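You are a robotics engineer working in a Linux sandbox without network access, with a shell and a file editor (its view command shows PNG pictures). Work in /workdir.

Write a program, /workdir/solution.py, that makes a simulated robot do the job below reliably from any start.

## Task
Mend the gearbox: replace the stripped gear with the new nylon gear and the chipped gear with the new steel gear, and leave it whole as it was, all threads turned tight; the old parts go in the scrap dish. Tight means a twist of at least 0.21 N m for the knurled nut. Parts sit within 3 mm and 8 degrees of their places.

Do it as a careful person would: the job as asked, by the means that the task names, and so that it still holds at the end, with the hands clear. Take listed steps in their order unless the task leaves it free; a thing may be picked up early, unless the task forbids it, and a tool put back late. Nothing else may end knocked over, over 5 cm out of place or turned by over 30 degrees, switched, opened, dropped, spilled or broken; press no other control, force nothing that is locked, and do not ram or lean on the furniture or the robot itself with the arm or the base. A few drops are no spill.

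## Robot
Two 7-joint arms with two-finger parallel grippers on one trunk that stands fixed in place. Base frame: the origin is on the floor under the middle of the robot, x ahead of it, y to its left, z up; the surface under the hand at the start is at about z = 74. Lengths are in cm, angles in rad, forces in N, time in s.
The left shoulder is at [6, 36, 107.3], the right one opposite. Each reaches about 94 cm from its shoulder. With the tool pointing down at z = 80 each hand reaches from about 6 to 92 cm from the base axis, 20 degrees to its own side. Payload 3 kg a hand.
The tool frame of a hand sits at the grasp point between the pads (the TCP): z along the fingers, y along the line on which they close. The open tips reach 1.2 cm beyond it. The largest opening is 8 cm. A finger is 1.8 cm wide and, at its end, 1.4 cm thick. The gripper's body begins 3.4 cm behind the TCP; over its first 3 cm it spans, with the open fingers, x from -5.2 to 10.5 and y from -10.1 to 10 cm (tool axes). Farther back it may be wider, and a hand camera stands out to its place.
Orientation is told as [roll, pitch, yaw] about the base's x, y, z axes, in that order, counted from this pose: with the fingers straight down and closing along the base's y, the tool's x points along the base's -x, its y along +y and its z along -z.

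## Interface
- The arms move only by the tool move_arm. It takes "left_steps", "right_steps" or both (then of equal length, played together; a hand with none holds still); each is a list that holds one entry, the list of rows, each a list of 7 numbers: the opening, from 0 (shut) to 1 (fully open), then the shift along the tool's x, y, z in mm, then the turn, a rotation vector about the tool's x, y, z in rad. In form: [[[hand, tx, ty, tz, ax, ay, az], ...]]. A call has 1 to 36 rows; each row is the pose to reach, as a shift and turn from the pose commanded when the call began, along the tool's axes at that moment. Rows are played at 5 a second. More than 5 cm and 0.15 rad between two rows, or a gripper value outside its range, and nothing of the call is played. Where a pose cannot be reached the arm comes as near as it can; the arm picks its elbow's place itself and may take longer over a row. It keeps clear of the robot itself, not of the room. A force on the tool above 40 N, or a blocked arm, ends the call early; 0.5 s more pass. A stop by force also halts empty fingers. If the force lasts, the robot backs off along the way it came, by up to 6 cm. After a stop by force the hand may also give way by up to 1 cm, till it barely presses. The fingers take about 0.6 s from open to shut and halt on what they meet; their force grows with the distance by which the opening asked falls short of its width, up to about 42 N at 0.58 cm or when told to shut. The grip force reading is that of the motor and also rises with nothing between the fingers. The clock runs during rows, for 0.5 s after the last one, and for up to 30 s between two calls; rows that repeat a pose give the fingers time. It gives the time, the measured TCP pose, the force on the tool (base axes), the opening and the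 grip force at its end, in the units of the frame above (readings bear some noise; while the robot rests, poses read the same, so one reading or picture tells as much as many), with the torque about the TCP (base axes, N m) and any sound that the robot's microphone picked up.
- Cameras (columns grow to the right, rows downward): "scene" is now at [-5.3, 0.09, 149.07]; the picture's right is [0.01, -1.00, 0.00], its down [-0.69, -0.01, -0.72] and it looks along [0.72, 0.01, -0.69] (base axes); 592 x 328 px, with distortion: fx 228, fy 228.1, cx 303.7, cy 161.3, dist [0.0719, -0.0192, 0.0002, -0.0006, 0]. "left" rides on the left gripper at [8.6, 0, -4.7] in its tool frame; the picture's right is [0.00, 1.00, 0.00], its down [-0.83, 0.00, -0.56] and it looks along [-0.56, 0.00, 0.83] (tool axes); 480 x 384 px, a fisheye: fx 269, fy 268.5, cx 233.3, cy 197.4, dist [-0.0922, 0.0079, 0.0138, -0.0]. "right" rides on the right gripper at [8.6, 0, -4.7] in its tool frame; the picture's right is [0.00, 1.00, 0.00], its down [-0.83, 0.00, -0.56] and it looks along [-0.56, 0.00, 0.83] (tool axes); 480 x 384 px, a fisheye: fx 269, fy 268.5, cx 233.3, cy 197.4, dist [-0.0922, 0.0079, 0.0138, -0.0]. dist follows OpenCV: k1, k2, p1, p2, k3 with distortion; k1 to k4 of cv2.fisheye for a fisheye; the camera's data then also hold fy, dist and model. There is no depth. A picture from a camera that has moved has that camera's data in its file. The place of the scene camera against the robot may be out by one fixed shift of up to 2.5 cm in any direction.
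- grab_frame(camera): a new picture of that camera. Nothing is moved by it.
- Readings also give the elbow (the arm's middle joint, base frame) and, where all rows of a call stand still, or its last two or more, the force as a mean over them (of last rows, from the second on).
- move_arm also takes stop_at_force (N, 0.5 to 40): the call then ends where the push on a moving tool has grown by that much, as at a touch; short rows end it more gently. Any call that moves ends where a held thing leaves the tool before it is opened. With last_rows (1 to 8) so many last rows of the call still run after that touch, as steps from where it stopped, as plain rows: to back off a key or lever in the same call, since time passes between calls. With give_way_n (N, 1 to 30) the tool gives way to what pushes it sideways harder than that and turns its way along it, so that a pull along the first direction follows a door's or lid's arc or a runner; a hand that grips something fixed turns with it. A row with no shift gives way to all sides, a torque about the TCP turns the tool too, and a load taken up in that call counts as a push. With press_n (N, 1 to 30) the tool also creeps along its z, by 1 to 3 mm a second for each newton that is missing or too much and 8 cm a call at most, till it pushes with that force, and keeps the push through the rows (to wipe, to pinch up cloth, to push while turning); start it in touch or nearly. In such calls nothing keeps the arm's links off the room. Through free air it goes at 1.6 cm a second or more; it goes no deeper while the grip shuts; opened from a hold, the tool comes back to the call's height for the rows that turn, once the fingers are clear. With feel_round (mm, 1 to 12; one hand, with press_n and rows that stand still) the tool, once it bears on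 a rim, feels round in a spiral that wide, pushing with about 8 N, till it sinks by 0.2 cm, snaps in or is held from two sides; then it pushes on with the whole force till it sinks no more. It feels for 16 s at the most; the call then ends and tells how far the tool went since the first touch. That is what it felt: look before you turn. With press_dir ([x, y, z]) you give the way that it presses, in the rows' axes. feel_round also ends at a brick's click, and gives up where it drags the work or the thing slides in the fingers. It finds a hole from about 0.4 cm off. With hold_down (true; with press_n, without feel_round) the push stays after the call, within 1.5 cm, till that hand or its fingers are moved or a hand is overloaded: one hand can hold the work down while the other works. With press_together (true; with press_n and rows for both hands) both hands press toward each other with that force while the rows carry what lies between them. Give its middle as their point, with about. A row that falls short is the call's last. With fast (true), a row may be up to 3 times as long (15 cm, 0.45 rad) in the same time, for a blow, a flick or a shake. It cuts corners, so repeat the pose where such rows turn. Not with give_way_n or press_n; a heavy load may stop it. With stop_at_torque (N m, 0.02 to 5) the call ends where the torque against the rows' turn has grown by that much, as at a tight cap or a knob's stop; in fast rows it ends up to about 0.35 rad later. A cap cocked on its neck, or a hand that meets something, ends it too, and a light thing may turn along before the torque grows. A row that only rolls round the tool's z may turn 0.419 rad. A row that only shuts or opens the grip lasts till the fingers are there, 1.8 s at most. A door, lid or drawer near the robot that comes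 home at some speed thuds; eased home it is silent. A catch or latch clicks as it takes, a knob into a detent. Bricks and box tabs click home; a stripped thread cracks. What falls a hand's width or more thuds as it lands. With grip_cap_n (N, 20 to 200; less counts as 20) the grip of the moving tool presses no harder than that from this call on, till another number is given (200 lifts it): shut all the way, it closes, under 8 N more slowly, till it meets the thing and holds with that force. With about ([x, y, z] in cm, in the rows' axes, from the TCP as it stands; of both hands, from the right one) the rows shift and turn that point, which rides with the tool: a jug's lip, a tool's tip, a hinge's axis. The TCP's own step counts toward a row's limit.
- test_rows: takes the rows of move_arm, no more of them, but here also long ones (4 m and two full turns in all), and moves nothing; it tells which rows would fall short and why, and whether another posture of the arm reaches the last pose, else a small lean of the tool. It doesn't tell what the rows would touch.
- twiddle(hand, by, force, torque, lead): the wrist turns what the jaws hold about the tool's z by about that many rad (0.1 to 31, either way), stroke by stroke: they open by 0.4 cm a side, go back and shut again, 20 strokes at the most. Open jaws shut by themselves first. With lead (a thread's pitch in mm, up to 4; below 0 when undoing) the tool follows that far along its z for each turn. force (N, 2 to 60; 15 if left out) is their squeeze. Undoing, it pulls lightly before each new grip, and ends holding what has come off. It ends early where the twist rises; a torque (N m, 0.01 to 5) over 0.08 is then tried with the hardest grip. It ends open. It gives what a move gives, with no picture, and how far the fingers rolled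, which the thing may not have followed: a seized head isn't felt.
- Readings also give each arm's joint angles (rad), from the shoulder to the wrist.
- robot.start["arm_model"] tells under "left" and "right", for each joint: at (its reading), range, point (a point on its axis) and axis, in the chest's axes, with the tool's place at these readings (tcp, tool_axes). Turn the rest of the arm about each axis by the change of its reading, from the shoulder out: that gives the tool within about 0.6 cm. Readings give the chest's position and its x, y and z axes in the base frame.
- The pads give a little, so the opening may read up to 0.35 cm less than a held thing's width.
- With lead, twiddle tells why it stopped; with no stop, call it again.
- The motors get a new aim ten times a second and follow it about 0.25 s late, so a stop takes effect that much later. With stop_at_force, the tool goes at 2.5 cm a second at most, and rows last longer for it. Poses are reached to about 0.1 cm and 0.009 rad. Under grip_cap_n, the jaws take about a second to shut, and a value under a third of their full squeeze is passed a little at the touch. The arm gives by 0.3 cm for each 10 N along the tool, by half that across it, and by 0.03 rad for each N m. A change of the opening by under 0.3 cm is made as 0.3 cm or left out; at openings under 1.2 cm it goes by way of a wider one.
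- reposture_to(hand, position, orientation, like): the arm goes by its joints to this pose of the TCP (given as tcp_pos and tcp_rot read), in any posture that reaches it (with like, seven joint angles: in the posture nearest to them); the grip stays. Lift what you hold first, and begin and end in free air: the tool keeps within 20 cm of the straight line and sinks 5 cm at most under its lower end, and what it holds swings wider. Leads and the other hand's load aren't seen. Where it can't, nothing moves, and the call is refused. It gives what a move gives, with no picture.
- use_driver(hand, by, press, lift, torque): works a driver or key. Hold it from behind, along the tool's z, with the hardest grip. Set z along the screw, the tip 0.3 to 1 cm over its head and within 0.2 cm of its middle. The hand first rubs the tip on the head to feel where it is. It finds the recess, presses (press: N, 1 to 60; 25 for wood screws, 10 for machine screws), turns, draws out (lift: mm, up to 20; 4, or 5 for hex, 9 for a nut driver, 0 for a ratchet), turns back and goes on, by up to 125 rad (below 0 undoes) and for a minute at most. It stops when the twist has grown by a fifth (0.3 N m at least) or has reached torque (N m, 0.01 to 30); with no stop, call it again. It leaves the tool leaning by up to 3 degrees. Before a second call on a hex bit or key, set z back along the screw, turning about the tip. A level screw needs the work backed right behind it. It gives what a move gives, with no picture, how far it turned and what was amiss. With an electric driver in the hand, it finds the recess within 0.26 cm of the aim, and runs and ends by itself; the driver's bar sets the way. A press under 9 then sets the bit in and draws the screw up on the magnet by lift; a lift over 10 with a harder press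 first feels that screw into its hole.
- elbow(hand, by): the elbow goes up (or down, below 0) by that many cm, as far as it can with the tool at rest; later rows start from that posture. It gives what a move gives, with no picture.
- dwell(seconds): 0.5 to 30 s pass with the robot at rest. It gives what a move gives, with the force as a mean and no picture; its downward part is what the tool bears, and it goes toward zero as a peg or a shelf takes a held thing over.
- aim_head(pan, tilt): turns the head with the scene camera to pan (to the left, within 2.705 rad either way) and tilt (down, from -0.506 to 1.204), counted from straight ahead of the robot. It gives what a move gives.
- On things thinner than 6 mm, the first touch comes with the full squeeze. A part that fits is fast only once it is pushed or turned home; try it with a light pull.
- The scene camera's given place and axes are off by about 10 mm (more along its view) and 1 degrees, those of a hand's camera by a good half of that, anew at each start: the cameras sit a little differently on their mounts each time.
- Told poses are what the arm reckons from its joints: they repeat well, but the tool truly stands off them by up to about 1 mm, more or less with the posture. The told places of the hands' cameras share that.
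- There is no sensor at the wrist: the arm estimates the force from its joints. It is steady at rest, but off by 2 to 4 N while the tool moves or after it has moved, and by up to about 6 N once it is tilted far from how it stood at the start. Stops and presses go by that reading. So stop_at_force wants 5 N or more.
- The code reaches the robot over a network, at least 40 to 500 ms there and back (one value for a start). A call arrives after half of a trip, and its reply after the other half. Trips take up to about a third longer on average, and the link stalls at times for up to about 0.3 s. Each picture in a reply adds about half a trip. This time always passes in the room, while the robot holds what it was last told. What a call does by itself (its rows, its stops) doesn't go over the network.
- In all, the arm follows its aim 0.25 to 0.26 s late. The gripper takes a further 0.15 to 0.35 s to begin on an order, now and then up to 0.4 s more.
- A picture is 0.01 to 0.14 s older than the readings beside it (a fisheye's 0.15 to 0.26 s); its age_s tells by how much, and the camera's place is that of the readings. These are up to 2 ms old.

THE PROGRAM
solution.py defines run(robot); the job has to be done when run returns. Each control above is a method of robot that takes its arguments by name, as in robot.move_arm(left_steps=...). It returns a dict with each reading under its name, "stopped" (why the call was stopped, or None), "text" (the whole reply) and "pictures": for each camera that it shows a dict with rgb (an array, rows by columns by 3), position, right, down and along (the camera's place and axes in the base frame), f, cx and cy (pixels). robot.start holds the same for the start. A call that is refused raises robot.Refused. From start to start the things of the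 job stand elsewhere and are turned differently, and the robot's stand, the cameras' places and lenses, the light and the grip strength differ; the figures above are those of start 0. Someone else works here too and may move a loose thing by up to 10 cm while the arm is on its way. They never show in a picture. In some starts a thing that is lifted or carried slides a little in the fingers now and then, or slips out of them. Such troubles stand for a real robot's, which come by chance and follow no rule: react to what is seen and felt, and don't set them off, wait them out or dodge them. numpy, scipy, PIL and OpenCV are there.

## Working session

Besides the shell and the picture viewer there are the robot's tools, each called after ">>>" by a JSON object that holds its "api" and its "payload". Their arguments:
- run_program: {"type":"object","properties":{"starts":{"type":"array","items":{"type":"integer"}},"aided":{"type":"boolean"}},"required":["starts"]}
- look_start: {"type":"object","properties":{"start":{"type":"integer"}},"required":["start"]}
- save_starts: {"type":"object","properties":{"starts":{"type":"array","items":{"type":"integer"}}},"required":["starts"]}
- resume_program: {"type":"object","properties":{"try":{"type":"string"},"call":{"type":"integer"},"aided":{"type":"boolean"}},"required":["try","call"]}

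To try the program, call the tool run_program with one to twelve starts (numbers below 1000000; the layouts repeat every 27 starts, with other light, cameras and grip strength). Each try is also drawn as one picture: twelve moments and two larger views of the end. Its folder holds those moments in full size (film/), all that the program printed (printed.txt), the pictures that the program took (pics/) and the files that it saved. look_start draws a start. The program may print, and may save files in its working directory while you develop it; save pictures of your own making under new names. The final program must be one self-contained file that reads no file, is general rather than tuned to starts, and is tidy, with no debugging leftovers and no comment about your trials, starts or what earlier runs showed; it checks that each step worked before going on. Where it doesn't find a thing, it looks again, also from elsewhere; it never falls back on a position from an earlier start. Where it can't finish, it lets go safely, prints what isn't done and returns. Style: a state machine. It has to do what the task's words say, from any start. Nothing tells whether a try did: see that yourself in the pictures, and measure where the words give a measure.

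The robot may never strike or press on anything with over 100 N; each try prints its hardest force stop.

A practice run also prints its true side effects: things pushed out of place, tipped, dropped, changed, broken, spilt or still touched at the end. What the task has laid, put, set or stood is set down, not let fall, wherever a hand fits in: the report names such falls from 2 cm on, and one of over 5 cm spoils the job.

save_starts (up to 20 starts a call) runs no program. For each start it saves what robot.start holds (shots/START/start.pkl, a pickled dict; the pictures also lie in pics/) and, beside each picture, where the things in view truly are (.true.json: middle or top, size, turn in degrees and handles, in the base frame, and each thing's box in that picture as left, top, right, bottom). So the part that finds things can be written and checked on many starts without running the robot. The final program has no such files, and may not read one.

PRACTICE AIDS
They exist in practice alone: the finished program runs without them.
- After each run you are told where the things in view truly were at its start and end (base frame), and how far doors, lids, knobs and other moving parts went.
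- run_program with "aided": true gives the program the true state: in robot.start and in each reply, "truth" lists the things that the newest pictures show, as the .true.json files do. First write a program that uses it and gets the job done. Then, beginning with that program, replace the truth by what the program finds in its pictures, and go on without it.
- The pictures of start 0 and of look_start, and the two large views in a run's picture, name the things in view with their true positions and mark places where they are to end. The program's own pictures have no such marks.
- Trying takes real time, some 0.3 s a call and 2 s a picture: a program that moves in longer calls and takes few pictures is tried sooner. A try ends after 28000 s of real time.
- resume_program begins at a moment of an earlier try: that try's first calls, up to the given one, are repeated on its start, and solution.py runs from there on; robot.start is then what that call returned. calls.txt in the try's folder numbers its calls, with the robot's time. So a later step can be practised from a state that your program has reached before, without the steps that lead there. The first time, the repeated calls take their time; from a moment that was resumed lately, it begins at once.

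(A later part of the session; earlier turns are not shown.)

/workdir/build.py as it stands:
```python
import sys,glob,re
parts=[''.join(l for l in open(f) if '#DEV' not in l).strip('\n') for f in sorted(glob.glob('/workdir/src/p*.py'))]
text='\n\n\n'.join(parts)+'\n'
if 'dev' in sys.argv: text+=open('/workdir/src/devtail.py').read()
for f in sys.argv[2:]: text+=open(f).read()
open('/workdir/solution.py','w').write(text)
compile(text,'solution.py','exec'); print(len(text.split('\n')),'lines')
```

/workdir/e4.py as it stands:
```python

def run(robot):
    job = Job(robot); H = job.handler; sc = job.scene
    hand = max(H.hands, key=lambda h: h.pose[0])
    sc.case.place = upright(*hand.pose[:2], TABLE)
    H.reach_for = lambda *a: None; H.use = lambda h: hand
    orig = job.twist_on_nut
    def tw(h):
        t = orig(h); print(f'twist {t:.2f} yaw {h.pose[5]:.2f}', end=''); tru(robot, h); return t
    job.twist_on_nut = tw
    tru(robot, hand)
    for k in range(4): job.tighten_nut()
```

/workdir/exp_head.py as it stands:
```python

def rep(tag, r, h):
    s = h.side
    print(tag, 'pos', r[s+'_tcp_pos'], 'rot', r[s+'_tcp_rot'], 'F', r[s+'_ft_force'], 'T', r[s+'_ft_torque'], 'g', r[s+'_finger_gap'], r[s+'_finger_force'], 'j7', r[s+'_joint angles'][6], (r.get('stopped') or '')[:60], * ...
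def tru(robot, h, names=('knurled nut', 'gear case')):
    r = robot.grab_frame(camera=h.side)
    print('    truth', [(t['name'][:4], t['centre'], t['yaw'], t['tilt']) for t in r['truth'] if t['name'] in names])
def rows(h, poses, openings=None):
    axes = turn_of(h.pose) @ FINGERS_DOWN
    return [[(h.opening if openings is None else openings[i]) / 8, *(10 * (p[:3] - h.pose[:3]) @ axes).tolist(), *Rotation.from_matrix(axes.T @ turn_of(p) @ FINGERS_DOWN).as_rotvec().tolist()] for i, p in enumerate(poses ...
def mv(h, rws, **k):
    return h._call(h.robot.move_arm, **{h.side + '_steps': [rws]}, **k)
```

```bash
cd /workdir && cat src/p5_job.py
```

```text
from p4_scene import *  #DEV

# ---------------------------------------------------------------- handling

EASY_STRETCH = 77.5
LOOK_HEIGHT = 10.0
FINGER_ROOM = 1.3
YAWS = np.linspace(-WRIST_RANGE, WRIST_RANGE, 41)
# Far views: x, y (towards the hand's own side), z and yaw.
FAR_VIEWS = [(54, 22, 114, 0.0), (62, 4, 112, -0.4), (42, 26, 110, 0.3), (66, 26, 110, 0.0)]
# Views for calibrating a camera: height over the grip and turn off the bearing.
NEAR_VIEWS = [(13.0, 0.0), (9.0, 0.9), (9.0, -0.9), (4.5, 0.0)]
LEAST_SCORE = 0.4


class Handler:
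    """Looks at things, picks them up and puts them down, with whichever hand reaches."""

    def __init__(self, robot, scene):
        self.scene = scene
        self.hands = [Hand(robot, "left"), Hand(robot, "right")]

    # -- moving about

    def travel(self, hand, aim):
        """Go to a pose, passing low over what lies between."""
        way = [hand.pose] + steps_between(hand.pose, aim, 2.5)
        blocks, roofs = carried_blocks(hand), self.scene.roofs()
        lowest = TABLE + 3.0 - min(block.foot for block in blocks) if hand.load else TABLE + 14.5
        heights = np.array([max(clear_height(blocks, pose, roofs, 4.0) + 1.5, lowest) for pose in way])
        heights[[0, -1]] = np.maximum(heights[[0, -1]], [hand.pose[2], aim[2]])
        rows = np.arange(len(way))
        heights = (heights - 1.5 * np.abs(rows[:, None] - rows)).max(1)
        hand.follow([raised(pose, z - pose[2]) for pose, z in zip(way, heights)] + [aim])
        if aim[2] > TABLE + 15.0:
            hand.straighten_elbow()

    def go_home(self, hand):
        if np.abs(hand.pose - hand.home).max() > 1.0:
            self.travel(hand, hand.home)

    def use(self, hand):
        """Get the other hand out of the way."""
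        for other in self.hands:
            if other is not hand:
                self.go_home(other)
        return hand

    def nearest_hand(self, *poses):
        return min(self.hands, key=lambda hand: max(hand.stretch(pose) for pose in poses))

    def serves(self, hand, pose):
        return hand.stretch(pose) < EASY_STRETCH or hand is self.nearest_hand(pose)

    def viewpoint(self, hand, point, height, yaw):
        """A pose over a point, drawn back as far as reach and tall things ask."""
        pose = upright(*point[:2], point[2] + height, yaw)
        back = upright(*(hand.shoulder[:2] * [1.0, 0.7] - pose[:2]), 0.0)
        back /= np.linalg.norm(back)
        views = [pose + back * k for k in np.arange(0.0, 30.0, 0.5)]
        return next((view for view in views if hand.spare_reach(view) > 0.7 and self.scene.leeway(view) > -1.0),
                    views[-1])

    # -- looking

    def survey(self, things):
        """Look over the table from one place after another till the things are found."""
        missing = list(things)
        for x, y, z, yaw in FAR_VIEWS:
            pictures = []
            for hand in self.hands:
                if not hand.load:
                    for view in (upright(x, y * hand.sign, z, yaw * hand.sign), hand.home):
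                        self.travel(self.use(hand), view)
                        pictures.append(hand.picture())
            missing = [thing for thing in missing if not self.scene.spot(thing, pictures, WORK_CENTRE, WORK_RADIUS)]
            if not missing:
                for picture in pictures:
                    self.scene.map_table(picture)
                return
        raise Setback("can't find the " + " and the ".join(thing.name for thing in missing))

    def grip_point(self, thing):
        """The point of a thing over which a hand hovers to look at it."""
        height = thing.hold if isinstance(thing, Part) else height_of(thing.shape)
        return raised(thing.pose, height)

    def clear_picture(self, hand):
        picture = hand.picture()
        if hand.load:
            self.measure_grip(hand, picture)
            picture.hide(hand.load.shape, hand.load.pose, border=5)
        return picture

    def look_at(self, hand, thing, yaw=None, height=LOOK_HEIGHT):
        """Find a thing's exact place from close above it; gives the picture."""
        yaw = hand.bearing(thing.pose) if yaw is None else yaw
        for _ in range(4):
            before = thing.pose
            self.travel(hand, self.viewpoint(hand, self.grip_point(thing), height, yaw))
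            picture = self.clear_picture(hand)
            if not self.scene.track(thing, picture):
                self.look_round(hand, thing)
            elif not hand.load and not hand.calibrated_on & {thing, self.scene.case} and (
                    thing is self.scene.case or not hand.calibrated_on):
                self.calibrate_on(hand, thing)
            elif apart(before, thing.pose) < 1.5:
                return picture
            if not self.serves(hand, thing.pose) and thing is not self.scene.dish:
                raise Setback(f"the {thing.name} has moved out of reach")
        raise Setback(f"can't get a steady look at the {thing.name}")

    def look_round(self, hand, thing):
        """Look for a thing that isn't where it was, first from higher up."""
        for forward, turn in ((5.0, 0.0), (0.0, 0.8), (0.0, -0.8)):
            point = upright(*thing.pose[:2], TABLE) + upright(forward, 0.0, 0.0)
            self.travel(hand, self.viewpoint(hand, point, 30.0, hand.bearing(point) + turn))
            if self.scene.spot(thing, [self.clear_picture(hand)], thing.pose, 22.0):
                return
        self.survey([thing])
        self.use(hand)

    def calibrate_on(self, hand, thing):
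        """Learn how a camera sits on its mount by looking at a thing from several sides."""
        pictures = []
        for height, turn in NEAR_VIEWS:
            self.travel(hand, self.viewpoint(hand, self.grip_point(thing), height, hand.bearing(thing.pose) + turn))
            pictures.append(hand.picture())
        mount = hand.camera.mount
        pose = calibrate(thing.shape, thing.pose, pictures)
        if min(support(thing.shape, pose, picture) for picture in pictures) < LEAST_SUPPORT:
            hand.camera.mount = mount
            return
        thing.rest_on(thing.base, upright(*pose[:2], thing.pose[2], pose[5]))
        hand.calibrated_on.add(thing)

    def measure_grip(self, hand, picture):
        """Notice if the load has slid down between the fingers."""
        part = hand.load
        rise, score = best_rise(part.shape, raised(part.pose, hand.sighting_error), picture, -1.5, 0.5)
        if abs(rise) > 0.17 and score > LEAST_SCORE:
            part.place = raised(part.place, rise)

    # -- choosing how and where

    def choose_yaw(self, hand, part, pose, base):
        """The yaw at which a hand best gets at a part that is, or is to be, at a pose."""
        scene = self.scene
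        roofs = scene.roofs(but=[part])
        blocks = gripper_blocks(part.width + FINGER_ROOM)

        def cost(yaw):
            grasp = upright(*pose[:2], pose[2] + part.hold, yaw)
            total = abs(yaw - hand.bearing(pose)) + 0.5 * max(0.0, 3.0 - scene.leeway(grasp))
            across = abs(wrap(yaw - scene.case.pose[5]))
            if part is scene.cover:
                total += 3.0 * abs(math.cos(yaw - pose[5])) + 10.0 * (abs(
                    wrap(yaw + scene.case.pose[5] - pose[5] - hand.bearing(scene.case.pose))) > WRIST_RANGE - 0.1)
            elif base is scene.case and part is not scene.nut:
                # Only at these angles do the finger links and the palm pass the stud and the other gear.
                total += 100.0 * (abs(across - math.pi / 4) > 0.15 and across < 2.4)
            if base is not scene.case:
                total += sum(weight * (clear_height(blocks, grasp, roofs, margin) > grasp[2] - 0.3)
                             for margin, weight in ((0.0, 100.0), (0.5, 3.0), (1.5, 1.0)))
            return total

        return min(hand.bearing(pose) + YAWS, key=cost)

    def free_spot(self, part, hands, towards=None):
        """A place on the table for a part, near to it and in easy reach of the hands."""
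        scene = self.scene
        block = part.shape.blocks[0]
        radius = math.hypot(block.half_x, block.half_y)
        room = scene.room_on_table(but=[part]) - radius
        cost = apart(scene.grid, part.pose) + 8.0 * np.maximum(0.0, 9.0 - 0.6 * radius - room) + 1000.0 * (room < 1.5)
        if towards is not None:
            cost += apart(scene.grid, towards)
        for hand in self.hands:
            if hand in hands:
                stretch = apart(scene.grid, hand.shoulder)
                cost += 8.0 * (np.maximum(0.0, stretch - 68.0) + np.maximum(0.0, 38.0 - stretch))
            if hands != [hand]:
                cost += 8.0 * np.maximum(0.0, 30.0 - apart(scene.grid, hand.home))
        for other in scene.known(but=[part]):
            if other.base is None and other is not scene.dish:
                cost += 8.0 * np.maximum(0.0, 13.0 - apart(scene.grid, other.pose))
        centre = upright(*scene.grid.reshape(-1, 2)[cost.argmin()], TABLE, part.pose[5])
        return compose(centre, upright(-block.x, -block.y, 0.0))

    def dish_spot(self, hand, part):
        """A place on the dish's floor that is clear of its walls and of what lies in it."""
        dish = self.scene.dish
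        grid = at_height(square_grid((0, 0), 8.0, 0.25).reshape(-1, 2), DISH_FLOOR)
        room = -plan_distance(DISH.blocks[0], grid) - 0.3
        others = [other for other in self.scene.known(but=[part]) if other.base is dish]
        for other in others:
            room = np.minimum(room, apart(grid, other.place) - other.shape.blocks[0].radius)
        points = to_base(dish.pose, grid)
        merit = 10.0 * np.minimum(room - part.shape.blocks[0].radius, 1.1) - 0.05 * apart(points, hand.shoulder)
        if not others:
            merit += np.abs(grid[:, 1]) - np.abs(grid[:, 0])
        return upright(*points[merit.argmax()])

    # -- picking and placing

    def reach_for(self, hand, part):
        """Bring the open fingers round a part."""
        scene = self.scene
        landmark = scene.case if part.base is scene.case else part
        hand.opening = FULL_OPENING
        self.look_at(hand, landmark, self.choose_yaw(hand, part, part.pose, part.base))
        grasp = upright(*self.grip_point(part)[:3], self.choose_yaw(hand, part, part.pose, part.base))
        if hand.spare_reach(grasp) < 0.0:
            raise Setback(f"the {part.name} is out of reach")
        hand.opening = part.width + FINGER_ROOM
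        self.travel(hand, raised(grasp, 4.0))
        hand.settle(raised(grasp, height_of(part.shape) - part.hold + 2.0))
        if hand.probe(grasp, force=8) > 0.35:
            raise Setback(f"something is in the way at the {part.name}")

    def pick(self, hand, part):
        self.reach_for(hand, part)
        pose = part.pose
        hand.set_opening(0.0)
        if abs(hand.gap - part.width) > 0.4:
            hand.set_opening(part.width + FINGER_ROOM)
            raise Setback(f"the fingers missed the {part.name}")
        self.lift(hand, part, pose)

    def lift(self, hand, part, pose):
        """Draw a part that the fingers hold straight up, off its pin if it is on one."""
        rise = part.entry + TABLE - pose[2] + 0.5 if part.base is self.scene.case else 1.5
        hand.take(part, pose)
        part.place[1] = 0.0
        hand.sighting_error = best_rise(part.shape, part.pose, hand.picture(), -0.5, 0.5)[0]
        if hand.probe(raised(hand.pose, max(rise, 1.5)), force=25) > 0.8:
            raise Setback(f"the {part.name} is stuck")

    def set_down(self, hand, pose, base):
        """Stand the load on the table or in the dish."""
        part = hand.load
        yaw = self.carrying_yaw(hand, pose, base)
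        self.travel(hand, hand.pose_for(raised(pose, 3.0), yaw))
        self.measure_grip(hand, hand.picture())
        hand.settle(hand.pose_for(raised(pose, 0.8), yaw))
        hand.probe(hand.pose_for(raised(pose, -0.6), yaw), force=6)
        if part.pose[2] > pose[2] + 0.45:
            raise Setback(f"something is in the way under the {part.name}")
        hand.release(base, upright(*part.pose[:2], pose[2], part.pose[5]), part.width + FINGER_ROOM)

    def carrying_yaw(self, hand, pose, base):
        if is_round(hand.load.shape):
            return self.choose_yaw(hand, hand.load, pose, base)
        bearing = hand.bearing(pose)
        return bearing + wrap(pose[5] - hand.load.place[5] - bearing)

    def thread_on(self, hand):
        """Slide the load down its pin; tells how far it stays above its seat."""
        part, case = hand.load, self.scene.case
        yaw = self.carrying_yaw(hand, compose(case.pose, part.seat), case)
        self.look_at(hand, case, yaw, height=STUD.top + 2.5 - part.place[2] - height_of(case.shape))
        seat = compose(case.pose, part.seat)
        yaw = self.carrying_yaw(hand, seat, case)
        self.travel(hand, hand.pose_for(raised(seat, STUD.top + 1.5 - part.seat[2]), yaw))
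        hand.settle(hand.pose_for(raised(seat, part.entry + 0.6 - part.seat[2]), yaw))
        for attempt in range(4):
            proud = part.pose[2] - seat[2]
            if attempt == 0:
                hand.probe(raised(hand.pose, -proud - 0.8), force=7)
            elif part.pose[2] > TABLE + part.entry - 0.3:
                hand.feel_down()
            else:
                hand.wiggle_down(0.05 if part is self.scene.cover else 0.15, 8 * attempt)
            if part.pose[2] - seat[2] < part.rest + 0.2:
                break
        return part.pose[2] - seat[2] - part.rest

    def fetch(self, part, base):
        """Pick a part up and give the hand that holds it, or pass it on over the table and give None."""
        scene = self.scene
        goal = base.pose if base else part.pose
        hand = part.base if isinstance(part.base, Hand) else None
        if hand is None:
            able = [hand for hand in self.hands if self.serves(hand, part.pose) and self.serves(hand, goal)]
            hand = self.use(min(able or self.hands, key=lambda hand: max(
                hand.stretch(part.pose), hand.stretch(goal) * bool(able))))
            if able and base is scene.case:
                self.look_at(hand, base)
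            self.pick(hand, part)
        if base is None or self.serves(hand, goal):
            return hand
        self.set_down(hand, self.free_spot(part, self.hands, goal), None)
        return None


# ---------------------------------------------------------------- the job

STROKE = 2.9
LEAD = 0.03  # cm for each rad: a little more than the thread's, to keep the nut on it
MOST_STROKES = 30
TURNING_HOLD = 2.05  # the TCP's height over the nut's seat: the pads cover the nut all along its thread
STOP_TORQUE = 0.33
TIGHT_TORQUE = 0.27
MOST_SETBACKS = 6


class State(Enum):
    SURVEY = auto()
    REMOVE_NUT = auto()
    REMOVE_COVER = auto()
    SCRAP_CHIPPED_GEAR = auto()
    SCRAP_STRIPPED_GEAR = auto()
    FIT_NYLON_GEAR = auto()
    FIT_STEEL_GEAR = auto()
    FIT_COVER = auto()
    START_NUT = auto()
    TIGHTEN_NUT = auto()
    INSPECT = auto()
    DONE = auto()


class Job:
    """The state machine. Each state's method does its step, checks it and gives the next state."""

    def __init__(self, robot):
        self.scene = Scene()
        self.handler = Handler(robot, self.scene)

    def run(self):
        state, setbacks = State.SURVEY, Counter()
        while state is not State.DONE and setbacks[state] < MOST_SETBACKS:
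            try:
                state = getattr(self, state.name.lower())()
            except Setback as setback:
                print(f"{state.name}: {setback}")
                setbacks[state] += 1
        self.finish()
        if state is State.DONE:
            print("The gearbox is mended.")
        else:
            print("Not done:", ", ".join(step.name for step in State if state.value <= step.value < State.DONE.value))

    def finish(self):
        """Set down whatever is held and take the hands clear."""
        for hand in self.handler.hands:
            for _ in range(3):
                try:
                    if hand.load:
                        self.park(hand)
                    self.handler.go_home(hand)
                    break
                except Setback as setback:
                    print(f"clearing up: {setback}")

    def park(self, hand):
        self.handler.set_down(hand, self.handler.free_spot(hand.load, [hand]), None)

    def survey(self):
        scene = self.scene
        self.handler.survey([scene.case, scene.dish, scene.steel, scene.nylon])
        return State.REMOVE_NUT

    def grip_nut(self, hand, yaw):
        """Open the fingers that are round the nut, wind the wrist to a yaw and grip again."""
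        nut = self.scene.nut
        hand.set_opening(nut.width + FINGER_ROOM)
        hand.roll_to(yaw)
        hand.settle(upright(*nut.pose[:2], TABLE + nut.seat[2] + TURNING_HOLD, yaw))
        hand.set_opening(0.0)
        if abs(hand.gap - nut.width) > 0.4:
            raise Setback("the fingers missed the nut")

    def turn_nut(self, hand, yaw, **options):
        """Turn the gripped nut, following its thread. Tells why it was stopped, or None."""
        angle = yaw - hand.pose[5]
        return hand.play(steps_between(hand.pose, hand.pose + upright(0, 0, LEAD * angle, angle)), **options)

    def twist_on_nut(self, hand):
        """Turn the gripped nut a little on and measure what that takes, against the open hand's reading."""
        self.turn_nut(hand, hand.pose[5] - 0.07)
        twist = hand.twist(10)
        hand.set_opening(self.scene.nut.width + FINGER_ROOM)
        return twist - hand.twist(2)

    def remove_nut(self):
        scene, nut = self.scene, self.scene.nut
        if nut.base is scene.case:
            hand = self.handler.use(self.handler.nearest_hand(nut.pose))
            self.handler.reach_for(hand, nut)
            bearing = hand.bearing(nut.pose)
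            for _ in range(MOST_STROKES):
                self.grip_nut(hand, bearing - STROKE / 2)
                self.turn_nut(hand, bearing + STROKE / 2)
                height = hand.pose[2]
                if hand.probe(raised(hand.pose, 0.7), force=8) < 0.3:
                    break
            else:
                raise Setback("the nut doesn't come off")
            nut.place = raised(nut.seat, nut.rest + hand.pose[2] - height)
            self.handler.lift(hand, nut, nut.pose)
        if isinstance(nut.base, Hand):
            self.park(nut.base)
        return State.REMOVE_COVER

    def remove_cover(self):
        cover = self.scene.cover
        if cover.base is not None:
            self.park(self.handler.fetch(cover, None))
        return State.SCRAP_CHIPPED_GEAR

    def scrap(self, gear):
        dish = self.scene.dish
        while gear.base is not dish:
            hand = self.handler.fetch(gear, dish)
            if hand:
                self.handler.look_at(hand, dish, height=14.0)
                self.handler.set_down(hand, self.handler.dish_spot(hand, gear), dish)

    def scrap_chipped_gear(self):
        self.scrap(self.scene.chipped)
        return State.SCRAP_STRIPPED_GEAR

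    def scrap_stripped_gear(self):
        self.scrap(self.scene.stripped)
        return State.FIT_NYLON_GEAR

    def fit(self, part):
        case = self.scene.case
        while part.base is not case:
            hand = self.handler.fetch(part, case)
            if hand:
                proud = self.handler.thread_on(hand)
                if abs(proud) > 0.45:
                    raise Setback(f"the {part.name} stopped {proud:+.1f} cm off its seat")
                hand.release(case, compose(case.pose, raised(part.seat, part.rest)), part.width + FINGER_ROOM)
                self.handler.look_at(hand, case, hand.pose[5])

    def fit_nylon_gear(self):
        self.fit(self.scene.nylon)
        return State.FIT_STEEL_GEAR

    def fit_steel_gear(self):
        self.fit(self.scene.steel)
        return State.FIT_COVER

    def fit_cover(self):
        self.fit(self.scene.cover)
        return State.START_NUT

    def start_nut(self):
        self.fit(self.scene.nut)
        return State.TIGHTEN_NUT

    def tighten_nut(self):
        nut = self.scene.nut
        hand = self.handler.use(self.handler.nearest_hand(nut.pose))
        self.handler.reach_for(hand, nut)
        start, end = hand.bearing(nut.pose) + np.array([STROKE, -STROKE]) / 2
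        for _ in range(MOST_STROKES):
            self.grip_nut(hand, hand.pose[5] if hand.pose[5] > end + 0.3 else start)
            if self.turn_nut(hand, end, stop_at_torque=STOP_TORQUE):
                twist = self.twist_on_nut(hand)
                if twist > TIGHT_TORQUE:
                    print(f"The nut holds {twist:.2f} N m.")
                    nut.place = nut.seat
                    return State.INSPECT
        raise Setback("the nut doesn't get tight")

    def inspect(self):
        for thing in (self.scene.case, self.scene.dish):
            self.handler.look_at(self.handler.use(self.handler.nearest_hand(thing.pose)), thing)
        return State.DONE


def run(robot):
    Job(robot).run()
```

```bash
cd /workdir && python3 build.py x exp_head.py e4.py && cat src/devtail.py && ls runs | tail -12 && sed -n 312,325p runs/023_start1/calls.txt | cut -c1-200
```

```text
1310 lines


# ======== development hooks (not part of the final program)
import pickle as _pk, time as _time, functools as _ft, traceback as _tb
np.set_printoptions(precision=2, suppress=True, linewidth=200)
_LOG = open('log.txt', 'w', buffering=1)
_S = dict(n=0, depth=0, truth={}, clock=0, pic=0)
_NAMES = {'gear case': 'gear case', 'cover': 'gearbox cover'}
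def _log(*a): print('  ' * _S['depth'], *a, file=_LOG)
def _true(thing):
    t = _S['truth'].get(_NAMES.get(thing.name, thing.name))
    if not t or 'centre' not in t: return None
    y = np.radians(t['yaw']); R = np.array([[np.cos(y), -np.sin(y)], [np.sin(y), np.cos(y)]]); c = np.array(t['centre'][:2])
    if thing.name == 'gear case': c = c - R @ [-7.653, 0.79]
    if thing.name == 'cover': c = c - R @ [-1.9, 0.3]
    return np.r_[c, t['foot_top_z'][0], np.radians(t['tilt']), 0, y]
def _cmp(thing):
    if thing.place is None: return f'{thing.name} missing'
    q = thing.pose; t = _true(thing); s = f'{thing.name} on {getattr(thing.base, "name", getattr(thing.base, "side", None))} {q}'
    if t is not None:
        s += f' ERR {q[:3] - t[:3]} tilt {t[3]:.2f}' + ('' if is_round(thing.shape) else f' yaw {wrap(q[5] - t[5]):.3f}')
    return s
class _Proxy:
    def __init__(s, r): s._r = r; s.start = r.start; s.Refused = r.Refused
    def __getattr__(s, name):
        def f(**kw):
            try: res = getattr(s._r, name)(**kw)
            except s._r.Refused as e: _log('REFUSED', name, e); raise
            _S['n'] += 1; _S['clock'] = res.get('clock', _S['clock'])
            for t in res.get('truth') or []: _S['truth'][t['name']] = t
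            if name == 'grab_frame': _S['last'] = res; return res
            if name == 'dwell': _log('dwell', res['left_ft_torque'][2], res['right_ft_torque'][2]); return res
            h = kw.get('hand') or ('left' if 'left_steps' in kw else 'right')
            extra = '|'.join(l for l in res['text'].split('\n') if not l.startswith(('left_', 'right_', 'left j', 'right j', 'stops so', 'chest', 'head', 'clock')))
            opts = {k: (len(v[0]) if k.endswith('steps') else v) for k, v in kw.items() if k != 'hand'}
            if h + '_tcp_pos' in res:
                _log(f"#{_S['n']} {res['clock']}", name[:4], opts, res[h + '_tcp_pos'], res[h + '_tcp_rot'], 'F', res[h + '_ft_force'], 'Tz', res[h + '_ft_torque'][2], 'g', res[h + '_finger_gap'], res[h + '_finger_force'], 'E', [round(x) for x in res[h + '_elbow']], extra[:330])
            else: _log(name, extra[:300])
            return res
        return f
def _wrap(cls, name, show=True):
    orig = getattr(cls, name)
    @_ft.wraps(orig)
    def f(self, *a, **k):
        args = [getattr(x, 'name', getattr(x, 'side', x)) for x in a if not isinstance(x, (Picture, list))]
        if show: _log('>', name, *args); _S['depth'] += 1
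        try: out = orig(self, *a, **k)
        finally: _S['depth'] -= show
        things = [x for x in a if isinstance(x, Thing)] or [x.load for x in a if isinstance(x, Hand) and x.load and name == 'measure_grip']
        if name in ('spot', 'track', 'calibrate_on', 'measure_grip'):
            pics = [x for x in a if isinstance(x, Picture)] or next((x for x in a if isinstance(x, list)), [])
            for t in things:
                _log('=', name, out, _cmp(t), 'sup', [round(support(t.shape, t.pose, p), 2) for p in pics if t.place is not None], t.place if name == 'measure_grip' else a[0].camera.mount * [1, 1, 1, 100, 100, 100] if name == 'calibrate_on' else '')
        elif out is not None and not isinstance(out, Picture): _log('=', name, getattr(out, 'side', out))
        return out
    setattr(cls, name, f)
for _n in ('spot', 'track'): _wrap(Scene, _n, False)
for _n in ('measure_grip', 'choose_yaw', 'free_spot', 'dish_spot'): _wrap(Handler, _n, False)
for _n in ('survey', 'look_at', 'look_round', 'calibrate_on', 'pick', 'reach_for', 'lift', 'set_down', 'thread_on'):
    if hasattr(Handler, _n): _wrap(Handler, _n)
for _s in State:
    if hasattr(Job, _s.name.lower()): _wrap(Job, _s.name.lower())
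_pic = Hand.picture
def _picture(self):
    p = _pic(self); _S['pic'] += 1
    d = dict(p.lens); d.update(tool=p.tool, gap=self.gap, mount=self.camera.mount, tint=self.camera.table_tint, truth=_S['last'].get('truth'), load=self.load and (self.load.name, self.load.place))
    _pk.dump(d, open(f"v{_S['pic']:03d}.pkl", 'wb')); _log(f"#{_S['n']} picture v{_S['pic']:03d}", self.side)
    return p
Hand.picture = _picture
_init = Setback.__init__
def _setback(self, msg): _log('SETBACK', msg); Exception.__init__(self, msg)
Setback.__init__ = _setback
_run = run
def run(robot):
    try: _run(_Proxy(robot))
    except Exception:
        _log(_tb.format_exc()); raise
018_start7
019_start0
019_start13
019_start5
019_start7
020_start5
021_start5
022_start5
023_start1
023_start13
023_start2
023_start3
312 617.0 s move_arm
313 618.5 s move_arm
314 620.8 s move_arm
315 621.8 s move_arm
316 623.3 s move_arm
317 629.1 s move_arm
318 630.8 s move_arm
319 633.2 s move_arm
320 634.1 s move_arm
321 635.7 s move_arm
322 641.4 s move_arm
323 643.4 s move_arm
324 645.7 s move_arm
325 646.6 s move_arm
```

>>> {"api": "resume_program", "payload": {"try": "023_start1", "call": 317, "aided": true}}

```text
start 1: the program ran to its end; ended at 1143 s after 491 calls; force stops 0; side effects: none; picture: runs/024_start1/film.png
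truly, at the start (base frame, cm): gear case middle [69.2, -6.1, 79.6], turned -113.0 degrees; nylon gear middle [58.7, 15.2, 75.9], turned -125.0 degrees; steel gear middle [67.5, 23.9, 75.4], turned -85.0 degrees; gearbox cover middle [66.6, -11.3, 81.2], turned -113.0 degrees; knurled nut middle [65.5, -12.9, 84.7], turned -113.0 degrees; scrap top [68.0, -33.0, 74.4], turned -90.0 degrees; scrap dish middle [68.0, -33.0, 75.1], turned -90.0 degrees
truly, at the end (base frame, cm): gear case middle [69.2, -6.2, 79.6], turned -113.0 degrees; nylon gear middle [67.2, -8.8, 78.9], turned -139.0 degrees; steel gear middle [65.5, -13.0, 80.1], turned -135.0 degrees; gearbox cover middle [66.5, -11.3, 81.2], turned -113.0 degrees; knurled nut middle [65.4, -12.9, 84.7], turned -63.0 degrees; stripped gear middle [71.0, -35.3, 76.3], turned -140.0 degrees; chipped gear middle [64.7, -33.1, 75.8], turned -134.0 degrees; scrap top [68.0, -33.0, 74.4], turned -90.0 degrees; scrap dish middle [68.0, -33.0, 75.1], turned -90.0 degrees; leaflet middle [95.4, 1.7, 87.3], turned -89.0 degrees
    truth [('gear', [69.2, -6.2, 79.6], -113.0, 0), ('knur', [65.5, -13.0, 84.7], -57.0, 0)]
twist 0.06 yaw 1.14    truth [('gear', [69.2, -6.2, 79.6], -113.0, 0), ('knur', [65.5, -13.0, 84.7], -57.0, 0)]
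twist 0.26 yaw 0.76    truth [('gear', [69.2, -6.2, 79.6], -113.0, 0), ('knur', [65.5, -13.0, 84.7], -57.0, 0)]
twist 0.14 yaw 0.69    truth [('gear', [69.2, -6.2, 79.6], -113.0, 0), ('knur', [65.5, -13.0, 84.7], -58.0, 0)]
twist 0.25 yaw 0.14    truth [('gear', [69.2, -6.2, 79.6], -113.0, 0), ('knur', [65.5, -13.0, 84.7], -58.0, 0)]
twist 0.24 yaw -0.30    truth [('gear', [69.2, -6.2, 79.6], -113.0, 0), ('knur', [65.4, -12.9, 84.7], -59.0, 0)]
twist 0.19 yaw -0.37    truth [('gear', [69.2, -6.2, 79.6], -113.0, 0), ('knur', [65.4, -12.9, 84.7], -59.0, 0)]
twist 0.07 yaw -0.47    truth [('gear', [69.2, -6.2, 79.6], -113.0, 0), ('knur', [65.4, -12.9, 84.7], -59.0, 0)]
twist 0.26 yaw -0.86    truth [('gear', [69.2, -6.2, 79.6], -113.0, 0), ('knur', [65.4, -12.9, 84.7], -60.0, 0)]
twist 0.23 yaw 1.73    truth [('gear', [69.2, -6.2, 79.6], -113.0, 0), ('knur', [65.4, -12.9, 84.7], -60.0, 0)]
twist 0.25 yaw 1.18    truth [('gear', [69.2, -6.2, 79.6], -113.0, 0), ('knur', [65.4, -12.9, 84.7], -61.0, 0)]
twist 0.10 yaw 1.11    truth [('gear', [69.2, -6.2, 79.6], -113.0, 0), ('knur', [65.4, -12.9, 84.7], -61.0, 0)]
twist 0.21 yaw 0.65    truth [('gear', [69.2, -6.2, 79.6], -113.0, 0), ('knur', [65.4, -12.9, 84.7], -61.0, 0)]
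twist 0.10 yaw 0.57    truth [('gear', [69.2, -6.2, 79.6], -113.0, 0), ('knur', [65.4, -12.9, 84.7], -61.0, 0)]
twist -0.06 yaw 0.48    truth [('gear', [69.2, -6.2, 79.6], -113.0, 0), ('knur', [65.4, -12.9, 84.7], -61.0, 0)]
twist -0.18 yaw 0.34    truth [('gear', [69.2, -6.2, 79.6], -113.0, 0), ('knur', [65.4, -12.9, 84.7], -61.0, 0)]
twist 0.31 yaw 0.18    truth [('gear', [69.2, -6.2, 79.6], -113.0, 0), ('knur', [65.4, -12.9, 84.7], -61.0, 0)]
The nut holds 0.31 N m.
twist 0.21 yaw 1.72    truth [('gear', [69.2, -6.2, 79.6], -113.0, 0), ('knur', [65.4, -12.9, 84.7], -62.0, 0)]
twist 0.17 yaw 1.65    truth [('gear', [69.2, -6.2, 79.6], -113.0, 0), ('knur', [65.4, -12.9, 84.7], -62.0, 0)]
twist 0.12 yaw 1.58    truth [('gear', [69.2, -6.2, 79.6], -113.0, 0), ('knur', [65.4, -12.9, 84.7], -62.0, 0)]
twist -0.06 yaw 1.48    truth [('gear', [69.2, -6.2, 79.6], -113.0, 0), ('knur', [65.4, -12.9, 84.7], -62.0, 0)]
twist 0.28 yaw 1.18    truth [('gear', [69.2, -6.2, 79.6], -113.0, 0), ('knur', [65.4, -12.9, 84.7], -63.0, 0)]
The nut holds 0.28 N m.
```

```bash
cd /workdir && grep -n "^ *#\(30[0-9]\|31[0-9]\|32[0-9]\|33[0-9]\) \|dwell" runs/023_start1/log.txt | head -70 | cut -c1-330
```

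```text
461:   #300 586.2 move {'right_steps': 2} [65.59, -13.04, 85.82] [-0.001, 0.0, 1.814] F [-0.6, -1.5, 1.2] Tz 0.01 g 4.16 0.1 E [30, -33, 129] 
462:   #301 587.8 move {'right_steps': 3} [65.54, -13.05, 85.82] [0.0, 0.0, 1.814] F [-2.8, -2.1, 1.7] Tz 0.04 g 2.94 42.2 E [30, -33, 129] 
463:   #302 593.1 move {'right_steps': 24, 'stop_at_torque': 0.33} [65.53, -12.95, 85.79] [0.002, 0.0, -1.094] F [-4.9, 0.3, -0.1] Tz -0.12 g 2.94 42.4 E [27, -26, 130] 
464:   #303 594.6 move {'right_steps': 3} [65.63, -13.07, 85.79] [0.002, 0.0, -1.094] F [-1.6, -1.5, 0.2] Tz -0.17 g 4.24 0.0 E [27, -26, 130] 
465:   #304 597.0 move {'right_steps': 9} [65.57, -13.0, 85.84] [0.002, 0.0, 1.83] F [-1.8, 0.7, 1.7] Tz 0.04 g 4.24 0.1 E [30, -33, 129] 
466:   #305 597.9 move {'right_steps': 2} [65.58, -13.11, 85.8] [-0.009, -0.003, 1.81] F [-2.4, 0.4, 1.5] Tz 0.05 g 4.24 0.1 E [30, -33, 129] 
467:   #306 599.5 move {'right_steps': 3} [65.58, -13.1, 85.79] [-0.007, -0.003, 1.81] F [-2.3, 0.6, 1.4] Tz 0.0 g 2.87 41.8 E [30, -33, 129] 
468:   #307 604.8 move {'right_steps': 24, 'stop_at_torque': 0.33} [65.49, -12.9, 85.73] [-0.005, -0.001, -1.087] F [-5.3, 2.3, 1.8] Tz -0.06 g 2.86 42.2 E [27, -26, 130] 
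469:   #308 606.8 move {'right_steps': 3} [65.48, -12.9, 85.73] [-0.004, -0.002, -1.091] F [-1.9, -0.3, 0.6] Tz -0.07 g 4.16 0.0 E [27, -26, 130] 
470:   #309 609.1 move {'right_steps': 9} [65.56, -13.11, 85.7] [0.007, 0.007, 1.824] F [-2.3, -0.7, -1.4] Tz 0.07 g 4.16 0.1 E [30, -33, 129] 
471:   #310 610.1 move {'right_steps': 2} [65.57, -13.01, 85.81] [0.006, -0.004, 1.808] F [-2.5, -0.5, -1.0] Tz 0.06 g 4.16 0.1 E [30, -33, 129] 
472:   #311 611.6 move {'right_steps': 3} [65.56, -13.02, 85.8] [0.006, -0.004, 1.808] F [-3.1, -0.6, -0.9] Tz 0.06 g 2.93 42.1 E [30, -33, 129] 
473:   #312 617.0 move {'right_steps': 24, 'stop_at_torque': 0.33} [65.56, -12.99, 85.75] [0.005, -0.003, -1.093] F [-3.1, -0.3, 1.6] Tz -0.04 g 2.93 42.0 E [27, -26, 130] 
474:   #313 618.5 move {'right_steps': 3} [65.64, -13.0, 85.77] [0.005, -0.003, -1.093] F [-2.1, 0.2, 1.7] Tz 0.04 g 4.22 0.0 E [27, -26, 130] 
475:   #314 620.8 move {'right_steps': 9} [65.56, -13.01, 85.76] [-0.014, 0.007, 1.829] F [-1.9, -0.1, -0.4] Tz 0.03 g 4.22 0.0 E [30, -33, 129] 
476:   #315 621.8 move {'right_steps': 2} [65.61, -13.04, 85.8] [0.004, 0.002, 1.815] F [-2.2, -0.5, 0.8] Tz 0.1 g 4.22 0.1 E [30, -33, 129] 
477:   #316 623.3 move {'right_steps': 3} [65.56, -13.05, 85.81] [0.002, -0.005, 1.813] F [-4.3, -0.8, 0.8] Tz -0.02 g 2.87 42.0 E [30, -33, 129] 
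478:   #317 629.1 move {'right_steps': 24, 'stop_at_torque': 0.33} [65.51, -12.96, 85.76] [0.002, -0.004, -1.091] F [-5.2, 0.6, 2.3] Tz 0.08 g 2.86 41.4 E [27, -26, 130] 
479:   #318 630.8 move {'right_steps': 3} [65.51, -12.96, 85.76] [0.002, -0.004, -1.091] F [-1.2, -1.2, 1.4] Tz 0.12 g 4.16 0.0 E [27, -26, 130] 
480:   #319 633.2 move {'right_steps': 9} [65.55, -13.08, 85.73] [-0.005, 0.003, 1.824] F [-2.2, -0.3, 0.5] Tz -0.04 g 4.16 0.0 E [30, -33, 129] 
481:   #320 634.1 move {'right_steps': 2} [65.55, -13.02, 85.8] [0.005, 0.003, 1.812] F [-1.2, 0.0, 1.2] Tz 0.02 g 4.16 0.0 E [30, -33, 129] 
482:   #321 635.7 move {'right_steps': 3} [65.53, -13.02, 85.81] [0.007, 0.003, 1.812] F [-2.4, -0.5, 1.2] Tz 0.08 g 2.92 42.0 E [30, -33, 129] 
483:   #322 641.4 move {'right_steps': 24, 'stop_at_torque': 0.33} [65.5, -12.97, 85.75] [0.007, 0.005, -1.086] F [-4.1, 1.8, 0.4] Tz 0.07 g 2.92 42.0 E [27, -26, 130] 
484:   #323 643.4 move {'right_steps': 3} [65.5, -12.97, 85.76] [0.007, 0.005, -1.086] F [-2.0, -0.1, 0.0] Tz 0.0 g 4.21 0.1 E [27, -26, 130] 
485:   #324 645.7 move {'right_steps': 9} [65.55, -13.0, 85.79] [-0.01, -0.002, 1.82] F [-1.5, -1.2, 0.9] Tz 0.1 g 4.21 0.1 E [30, -33, 129] 
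486:   #325 646.6 move {'right_steps': 2} [65.6, -13.13, 85.78] [-0.004, -0.005, 1.815] F [-0.7, 0.0, 1.3] Tz 0.1 g 4.21 0.1 E [30, -33, 129] 
487:   #326 648.2 move {'right_steps': 3} [65.57, -13.13, 85.78] [-0.002, -0.005, 1.814] F [-1.0, 0.4, 1.4] Tz 0.1 g 2.88 41.9 E [30, -33, 129] 
488:   #327 649.5 move {'right_steps': 24, 'stop_at_torque': 0.33} [65.56, -13.15, 85.77] [0.002, -0.003, 1.572] F [-3.0, 0.1, 2.2] Tz -0.02 g 2.86 42.7 E [30, -32, 129] stopped in row 3 (right hand): the torque grew by the amount asked; the commanded pose is now the measured one
489:   dwell 0.05 -0.04
490:   dwell 0.07 0.03
491:   dwell 0.06 -0.04
492:   dwell 0.07 0.02
493:   dwell 0.06 -0.14
494:   dwell 0.06 -0.09
495:   dwell 0.05 0.12
496:   dwell 0.05 -0.04
497:   dwell 0.08 -0.03
498:   dwell 0.08 0.11
499:   #338 661.5 move {'right_steps': 3} [65.56, -13.15, 85.77] [0.002, -0.003, 1.576] F [-1.3, 0.6, 0.9] Tz 0.03 g 4.15 0.0 E [30, -32, 129] 
500:   dwell 0.08 0.02
501:   dwell 0.07 0.02
508:   dwell 0.06 0.0
509:   dwell 0.07 0.04
510:   dwell 0.08 -0.01
511:   dwell 0.05 -0.08
512:   dwell 0.06 0.05
513:   dwell 0.08 0.04
514:   dwell 0.08 0.01
515:   dwell 0.05 -0.04
516:   dwell 0.07 0.09
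517:   dwell 0.07 0.09
519:   dwell 0.08 0.0
520:   dwell 0.07 0.01
526:   dwell 0.03 -0.29
527:   dwell 0.03 -0.29
528:   dwell 0.03 -0.33
529:   dwell 0.03 -0.31
530:   dwell 0.03 -0.28
531:   dwell 0.03 -0.28
532:   dwell 0.04 -0.25
533:   dwell 0.03 -0.29
534:   dwell 0.05 -0.33
535:   dwell 0.03 -0.35
537:   dwell 0.04 -0.2
538:   dwell 0.02 -0.2
544:   dwell -0.05 -0.04
545:   dwell -0.05 -0.08
546:   dwell -0.05 -0.11
547:   dwell -0.04 -0.03
548:   dwell -0.03 -0.15
```

```bash
cd /workdir && cat runs/024_start1/printed.txt | head -60 | cut -c1-200; ls runs/024_start1; sed -n 310,345p runs/024_start1/calls.txt
```

```text
    truth [('gear', [69.2, -6.2, 79.6], -113.0, 0), ('knur', [65.5, -13.0, 84.8], 129.0, 0)]
twist 0.35 yaw 1.38    truth [('gear', [69.2, -6.2, 79.6], -113.0, 0), ('knur', [65.5, -13.0, 84.7], -54.0, 0)]
The nut holds 0.35 N m.
twist 0.30 yaw 1.29    truth [('gear', [69.2, -6.2, 79.6], -113.0, 0), ('knur', [65.5, -13.0, 84.7], -56.0, 0)]
The nut holds 0.30 N m.
twist 0.07 yaw 1.22    truth [('gear', [69.2, -6.2, 79.6], -113.0, 0), ('knur', [65.5, -13.0, 84.7], -57.0, 0)]
twist 0.06 yaw 1.14    truth [('gear', [69.2, -6.2, 79.6], -113.0, 0), ('knur', [65.5, -13.0, 84.7], -57.0, 0)]
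twist 0.26 yaw 0.76    truth [('gear', [69.2, -6.2, 79.6], -113.0, 0), ('knur', [65.5, -13.0, 84.7], -57.0, 0)]
twist 0.14 yaw 0.69    truth [('gear', [69.2, -6.2, 79.6], -113.0, 0), ('knur', [65.5, -13.0, 84.7], -58.0, 0)]
twist 0.25 yaw 0.14    truth [('gear', [69.2, -6.2, 79.6], -113.0, 0), ('knur', [65.5, -13.0, 84.7], -58.0, 0)]
twist 0.24 yaw -0.30    truth [('gear', [69.2, -6.2, 79.6], -113.0, 0), ('knur', [65.4, -12.9, 84.7], -59.0, 0)]
twist 0.19 yaw -0.37    truth [('gear', [69.2, -6.2, 79.6], -113.0, 0), ('knur', [65.4, -12.9, 84.7], -59.0, 0)]
twist 0.07 yaw -0.47    truth [('gear', [69.2, -6.2, 79.6], -113.0, 0), ('knur', [65.4, -12.9, 84.7], -59.0, 0)]
twist 0.26 yaw -0.86    truth [('gear', [69.2, -6.2, 79.6], -113.0, 0), ('knur', [65.4, -12.9, 84.7], -60.0, 0)]
twist 0.23 yaw 1.73    truth [('gear', [69.2, -6.2, 79.6], -113.0, 0), ('knur', [65.4, -12.9, 84.7], -60.0, 0)]
twist 0.25 yaw 1.18    truth [('gear', [69.2, -6.2, 79.6], -113.0, 0), ('knur', [65.4, -12.9, 84.7], -61.0, 0)]
twist 0.10 yaw 1.11    truth [('gear', [69.2, -6.2, 79.6], -113.0, 0), ('knur', [65.4, -12.9, 84.7], -61.0, 0)]
twist 0.21 yaw 0.65    truth [('gear', [69.2, -6.2, 79.6], -113.0, 0), ('knur', [65.4, -12.9, 84.7], -61.0, 0)]
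twist 0.10 yaw 0.57    truth [('gear', [69.2, -6.2, 79.6], -113.0, 0), ('knur', [65.4, -12.9, 84.7], -61.0, 0)]
twist -0.06 yaw 0.48    truth [('gear', [69.2, -6.2, 79.6], -113.0, 0), ('knur', [65.4, -12.9, 84.7], -61.0, 0)]
twist -0.18 yaw 0.34    truth [('gear', [69.2, -6.2, 79.6], -113.0, 0), ('knur', [65.4, -12.9, 84.7], -61.0, 0)]
twist 0.31 yaw 0.18    truth [('gear', [69.2, -6.2, 79.6], -113.0, 0), ('knur', [65.4, -12.9, 84.7], -61.0, 0)]
The nut holds 0.31 N m.
twist 0.21 yaw 1.72    truth [('gear', [69.2, -6.2, 79.6], -113.0, 0), ('knur', [65.4, -12.9, 84.7], -62.0, 0)]
twist 0.17 yaw 1.65    truth [('gear', [69.2, -6.2, 79.6], -113.0, 0), ('knur', [65.4, -12.9, 84.7], -62.0, 0)]
twist 0.12 yaw 1.58    truth [('gear', [69.2, -6.2, 79.6], -113.0, 0), ('knur', [65.4, -12.9, 84.7], -62.0, 0)]
twist -0.06 yaw 1.48    truth [('gear', [69.2, -6.2, 79.6], -113.0, 0), ('knur', [65.4, -12.9, 84.7], -62.0, 0)]
twist 0.28 yaw 1.18    truth [('gear', [69.2, -6.2, 79.6], -113.0, 0), ('knur', [65.4, -12.9, 84.7], -63.0, 0)]
The nut holds 0.28 N m.
calls.txt
film
film.png
pics
printed.txt
solution.py
310 610.1 s move_arm
311 611.6 s move_arm
312 617.0 s move_arm
313 618.5 s move_arm
314 620.8 s move_arm
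315 621.8 s move_arm
316 623.3 s move_arm
317 629.1 s move_arm
318 629.1 s grab_frame
319 630.9 s move_arm
320 633.2 s move_arm
321 634.2 s move_arm
322 635.7 s move_arm
323 641.1 s move_arm
324 642.6 s move_arm
325 645.0 s move_arm
326 645.9 s move_arm
327 647.4 s move_arm
328 648.9 s move_arm
329 649.6 s move_arm
330 650.7 s dwell
331 651.7 s dwell
332 652.8 s dwell
333 653.8 s dwell
334 654.8 s dwell
335 655.9 s dwell
336 656.9 s dwell
337 658.0 s dwell
338 659.0 s dwell
339 660.0 s dwell
340 661.6 s move_arm
341 662.6 s dwell
342 663.7 s dwell
343 663.7 s grab_frame
344 664.9 s move_arm
345 665.6 s move_arm
```

```bash
cd /workdir && cat dev.py t13.py t11.py; grep -l "slipped" runs/*/log.txt; grep -h -B12 -A12 "SETBACK.*slipped" runs/*/log.txt | cut -c1-260 | head -80
```

```text
import sys; sys.path.insert(0,'/workdir/src')
from p2_vision import *
import pickle,glob,os,time
np.set_printoptions(precision=3,suppress=True,linewidth=190)
def load(f,cam):
    p=pickle.load(open(f,'rb'))
    tool=p['tool'] if 'tool' in p else np.r_[p['tcp'],Rotation.from_matrix(p['R']@FINGERS_DOWN).as_euler('xyz')]
    if cam is None:
        cam=Camera(); cam.mount=p['mount']; cam.table_tint=p['tint']
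    return Picture(p,cam,tool,p['gap'])
def draw(v,shape,q,sc=2,pad=25,crop=True):
    im=v.lens['rgb'][:,:,::-1]*(0.6+0.4*v.valid[...,None]); im=cv2.resize(im.astype(np.uint8),None,fx=sc,fy=sc,interpolation=cv2.INTER_CUBIC)
    e=visible_edges(shape,q,v); U=(e.pixels+.5)*sc-.5
    for x in U: cv2.circle(im,(int(round(x[0])),int(round(x[1]))),1,(0,255,0),-1)
    if crop and len(U):
        a=np.maximum(U.min(0)-pad,0).astype(int); b=(U.max(0)+pad).astype(int); im=im[a[1]:b[1],a[0]:b[0]]
    return np.ascontiguousarray(im[::-1,::-1])
def tile(ims,n,out='/tmp/c.png'):
    H=max(i.shape[0] for i in ims);W=max(i.shape[1] for i in ims)
    ims=[cv2.copyMakeBorder(np.ascontiguousarray(i),0,H-i.shape[0],0,W-i.shape[1],0) for i in ims]
    while len(ims)%n: ims.append(ims[0]*0)
    cv2.imwrite(out,np.vstack([np.hstack(ims[i:i+n]) for i in range(0,len(ims),n)]))
def casepose(t):
    y=np.radians(t['yaw']); c=np.array(t['centre'][:2]); R=np.array([[np.cos(y),-np.sin(y)],[np.sin(y),np.cos(y)]])
    return upright(*(c-R@[-7.653,0.79]),74,y)
def tr(f,name):
    p=pickle.load(open(f,'rb'))
    return {t['name']:t for t in p['truth']}.get(name)
from dev import *
import sys,re
def scores(shape,pose,v,drops):
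    t=v.slopes(1.0); out=[]
    for d in drops:
        e=visible_edges(shape,raised(pose,d),v)
        out.append((edge_support(t,e.pixels,e.normals)/e.blur).sum()/((1/e.blur).sum()+5))
    return np.array(out)
ups=np.arange(-0.5,3.5,0.05)
ims=[]
for run in sys.argv[1:]:
    L=open(f'runs/{run}/log.txt').read().split('\n')
    state=None
    for i,l in enumerate(L):
        if re.match(r' > ',l): state=l.split()[1]
        m=re.search(r'picture (v\d+)',l)
        if not m or 'track True gear case' not in L[i+1]: continue
        f=f'runs/{run}/{m.group(1)}.pkl'; v=load(f,None)
        case=np.array([float(x) for x in re.search(r'None \[([^]]*)\]',L[i+1]).group(1).split()])
        T={t['name']:t for t in v.lens['truth']}
        out=f'{run[4:]} {m.group(1)} {state[:14]:14}'
        for nm,shape,seat,names in (('clu',CLUSTER,upright(POST.x,0,3.0),('nylon gear','stripped gear')),('whe',WHEEL,upright(0,0,4.7),('steel gear','chipped gear')),('cov',COVER,upright(0,0,4.6),('gearbox cover',)),('nut',NUT,upright(0,0,9.8),('knurled nut',))):
            q=compose(case,seat); s=scores(shape,q,v,ups)
            pres=[f"{n[:3]}{T[n]['foot_top_z'][0]-q[2]:+.1f}" for n in names if n in T and apart(np.array(T[n]['centre']),q)<2.5]
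            out+=f" | {nm} {(pres or ['-'])[0]:7} {s.max():.2f}@{ups[s.argmax()]:5.2f} s0 {s[8:13].max():.2f}"
        print(out)
        if state in('fit_nylon_gear','fit_steel_gear'): ims.append(draw(v,OPEN_CASE,case,sc=2))
tile(ims[:12],4)
from dev import *
import sys
run=sys.argv[1]; names=sys.argv[2].split(',')
for k in sys.argv[3:]:
    f=f'runs/{run}/v{int(k):03d}.pkl'; p=pickle.load(open(f,'rb'))
    print(k,'tool',p['tool'],'gap',p['gap'])
    for t in p['truth']:
        if any(n in t['name'] for n in names): print('    ',{a:b for a,b in t.items() if a in('name','centre','yaw','tilt','foot_top_z')})
runs/019_start0/log.txt
         = track True stripped gear on None [45.05 -2.01 74.    0.    0.   -1.71] ERR [ 0.05 -0.01  0.  ] tilt 0.00 sup [0.71] 
       = choose_yaw 0.7162984233183612
       #157 771.3 move {'right_steps': 8} [45.06, -2.01, 81.16] [-0.004, -0.003, 0.723] F [-1.3, 1.5, 1.3] Tz -0.05 g 3.43 0.1 E [23, -25, 133] 
       #158 772.4 move {'right_steps': 2} [45.08, -1.98, 79.8] [0.002, 0.003, 0.714] F [-1.6, 1.9, 2.3] Tz 0.08 g 3.43 0.0 E [23, -25, 133] 
       #159 775.1 move {'right_steps': 10, 'stop_at_force': 8} [45.03, -2.04, 77.07] [0.002, 0.003, 0.714] F [-0.3, 0.6, 2.7] Tz 0.05 g 3.43 0.2 E [25, -24, 131] 
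     #160 777.0 move {'right_steps': 4} [45.01, -2.04, 77.08] [-0.003, -0.003, 0.714] F [-0.4, 0.5, 3.6] Tz 0.02 g 2.12 42.1 E [25, -23, 131] 
     > lift right stripped gear [45.05 -2.01 74.    0.    0.   -1.71]
       #161 picture v033 right
       = measure_grip None stripped gear on right [45.06 -2.01 74.   -0.    0.   -1.71] ERR [ 0.06 -0.01  0.  ] tilt 0.00 sup [0.14] [ 0.04  0.   -3.08 -0.   -0.   -2.43]
       #162 779.0 move {'right_steps': 5, 'stop_at_force': 25} [45.03, -2.01, 78.59] [-0.003, -0.003, 0.714] F [-1.3, 0.9, 0.3] Tz -0.02 g 2.12 42.3 E [24, -24, 132] 
   > look_at right scrap dish
     #163 780.4 move {'right_steps': 16} [50.16, -6.62, 80.12] [0.005, 0.003, 0.604] F [-1.7, 2.3, 1.4] Tz -0.08 g 0.0 30.6 E [25, -26, 132] stopped in row 5 (right hand): the held thing left the tool; the commanded pose is now the measured one
     SETBACK the stripped gear slipped out of the fingers
 > scrap_stripped_gear
   > pick right stripped gear
     > reach_for right stripped gear
       = choose_yaw 0.5873621571863042
       > look_at right stripped gear 0.5873621571863042
         #164 782.8 move {'right_steps': 8} [50.17, -6.61, 87.15] [0.005, 0.0, 0.588] F [-0.8, 1.5, 1.4] Tz -0.05 g 8.01 0.0 E [21, -28, 135] 
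         #165 picture v034 right
         = spot True stripped gear on None [46.5  -3.25 74.    0.    0.    0.  ] ERR [ 0.2  -0.15  0.  ] tilt 0.00 sup [0.71] 
         = track True stripped gear on None [46.5  -3.25 74.    0.    0.    0.  ] ERR [ 0.2  -0.15  0.  ] tilt 0.00 sup [0.71] 
         #166 784.9 move {'right_steps': 5} [46.48, -3.21, 87.04] [-0.004, 0.0, 0.586] F [-0.9, 0.8, 2.7] Tz -0.04 g 8.01 0.1 E [20, -27, 136] 
         #167 picture v035 right
         = track True stripped gear on None [46.33 -3.14 74.    0.    0.    0.  ] ERR [ 0.03 -0.04  0.  ] tilt 0.00 sup [0.69] 
```

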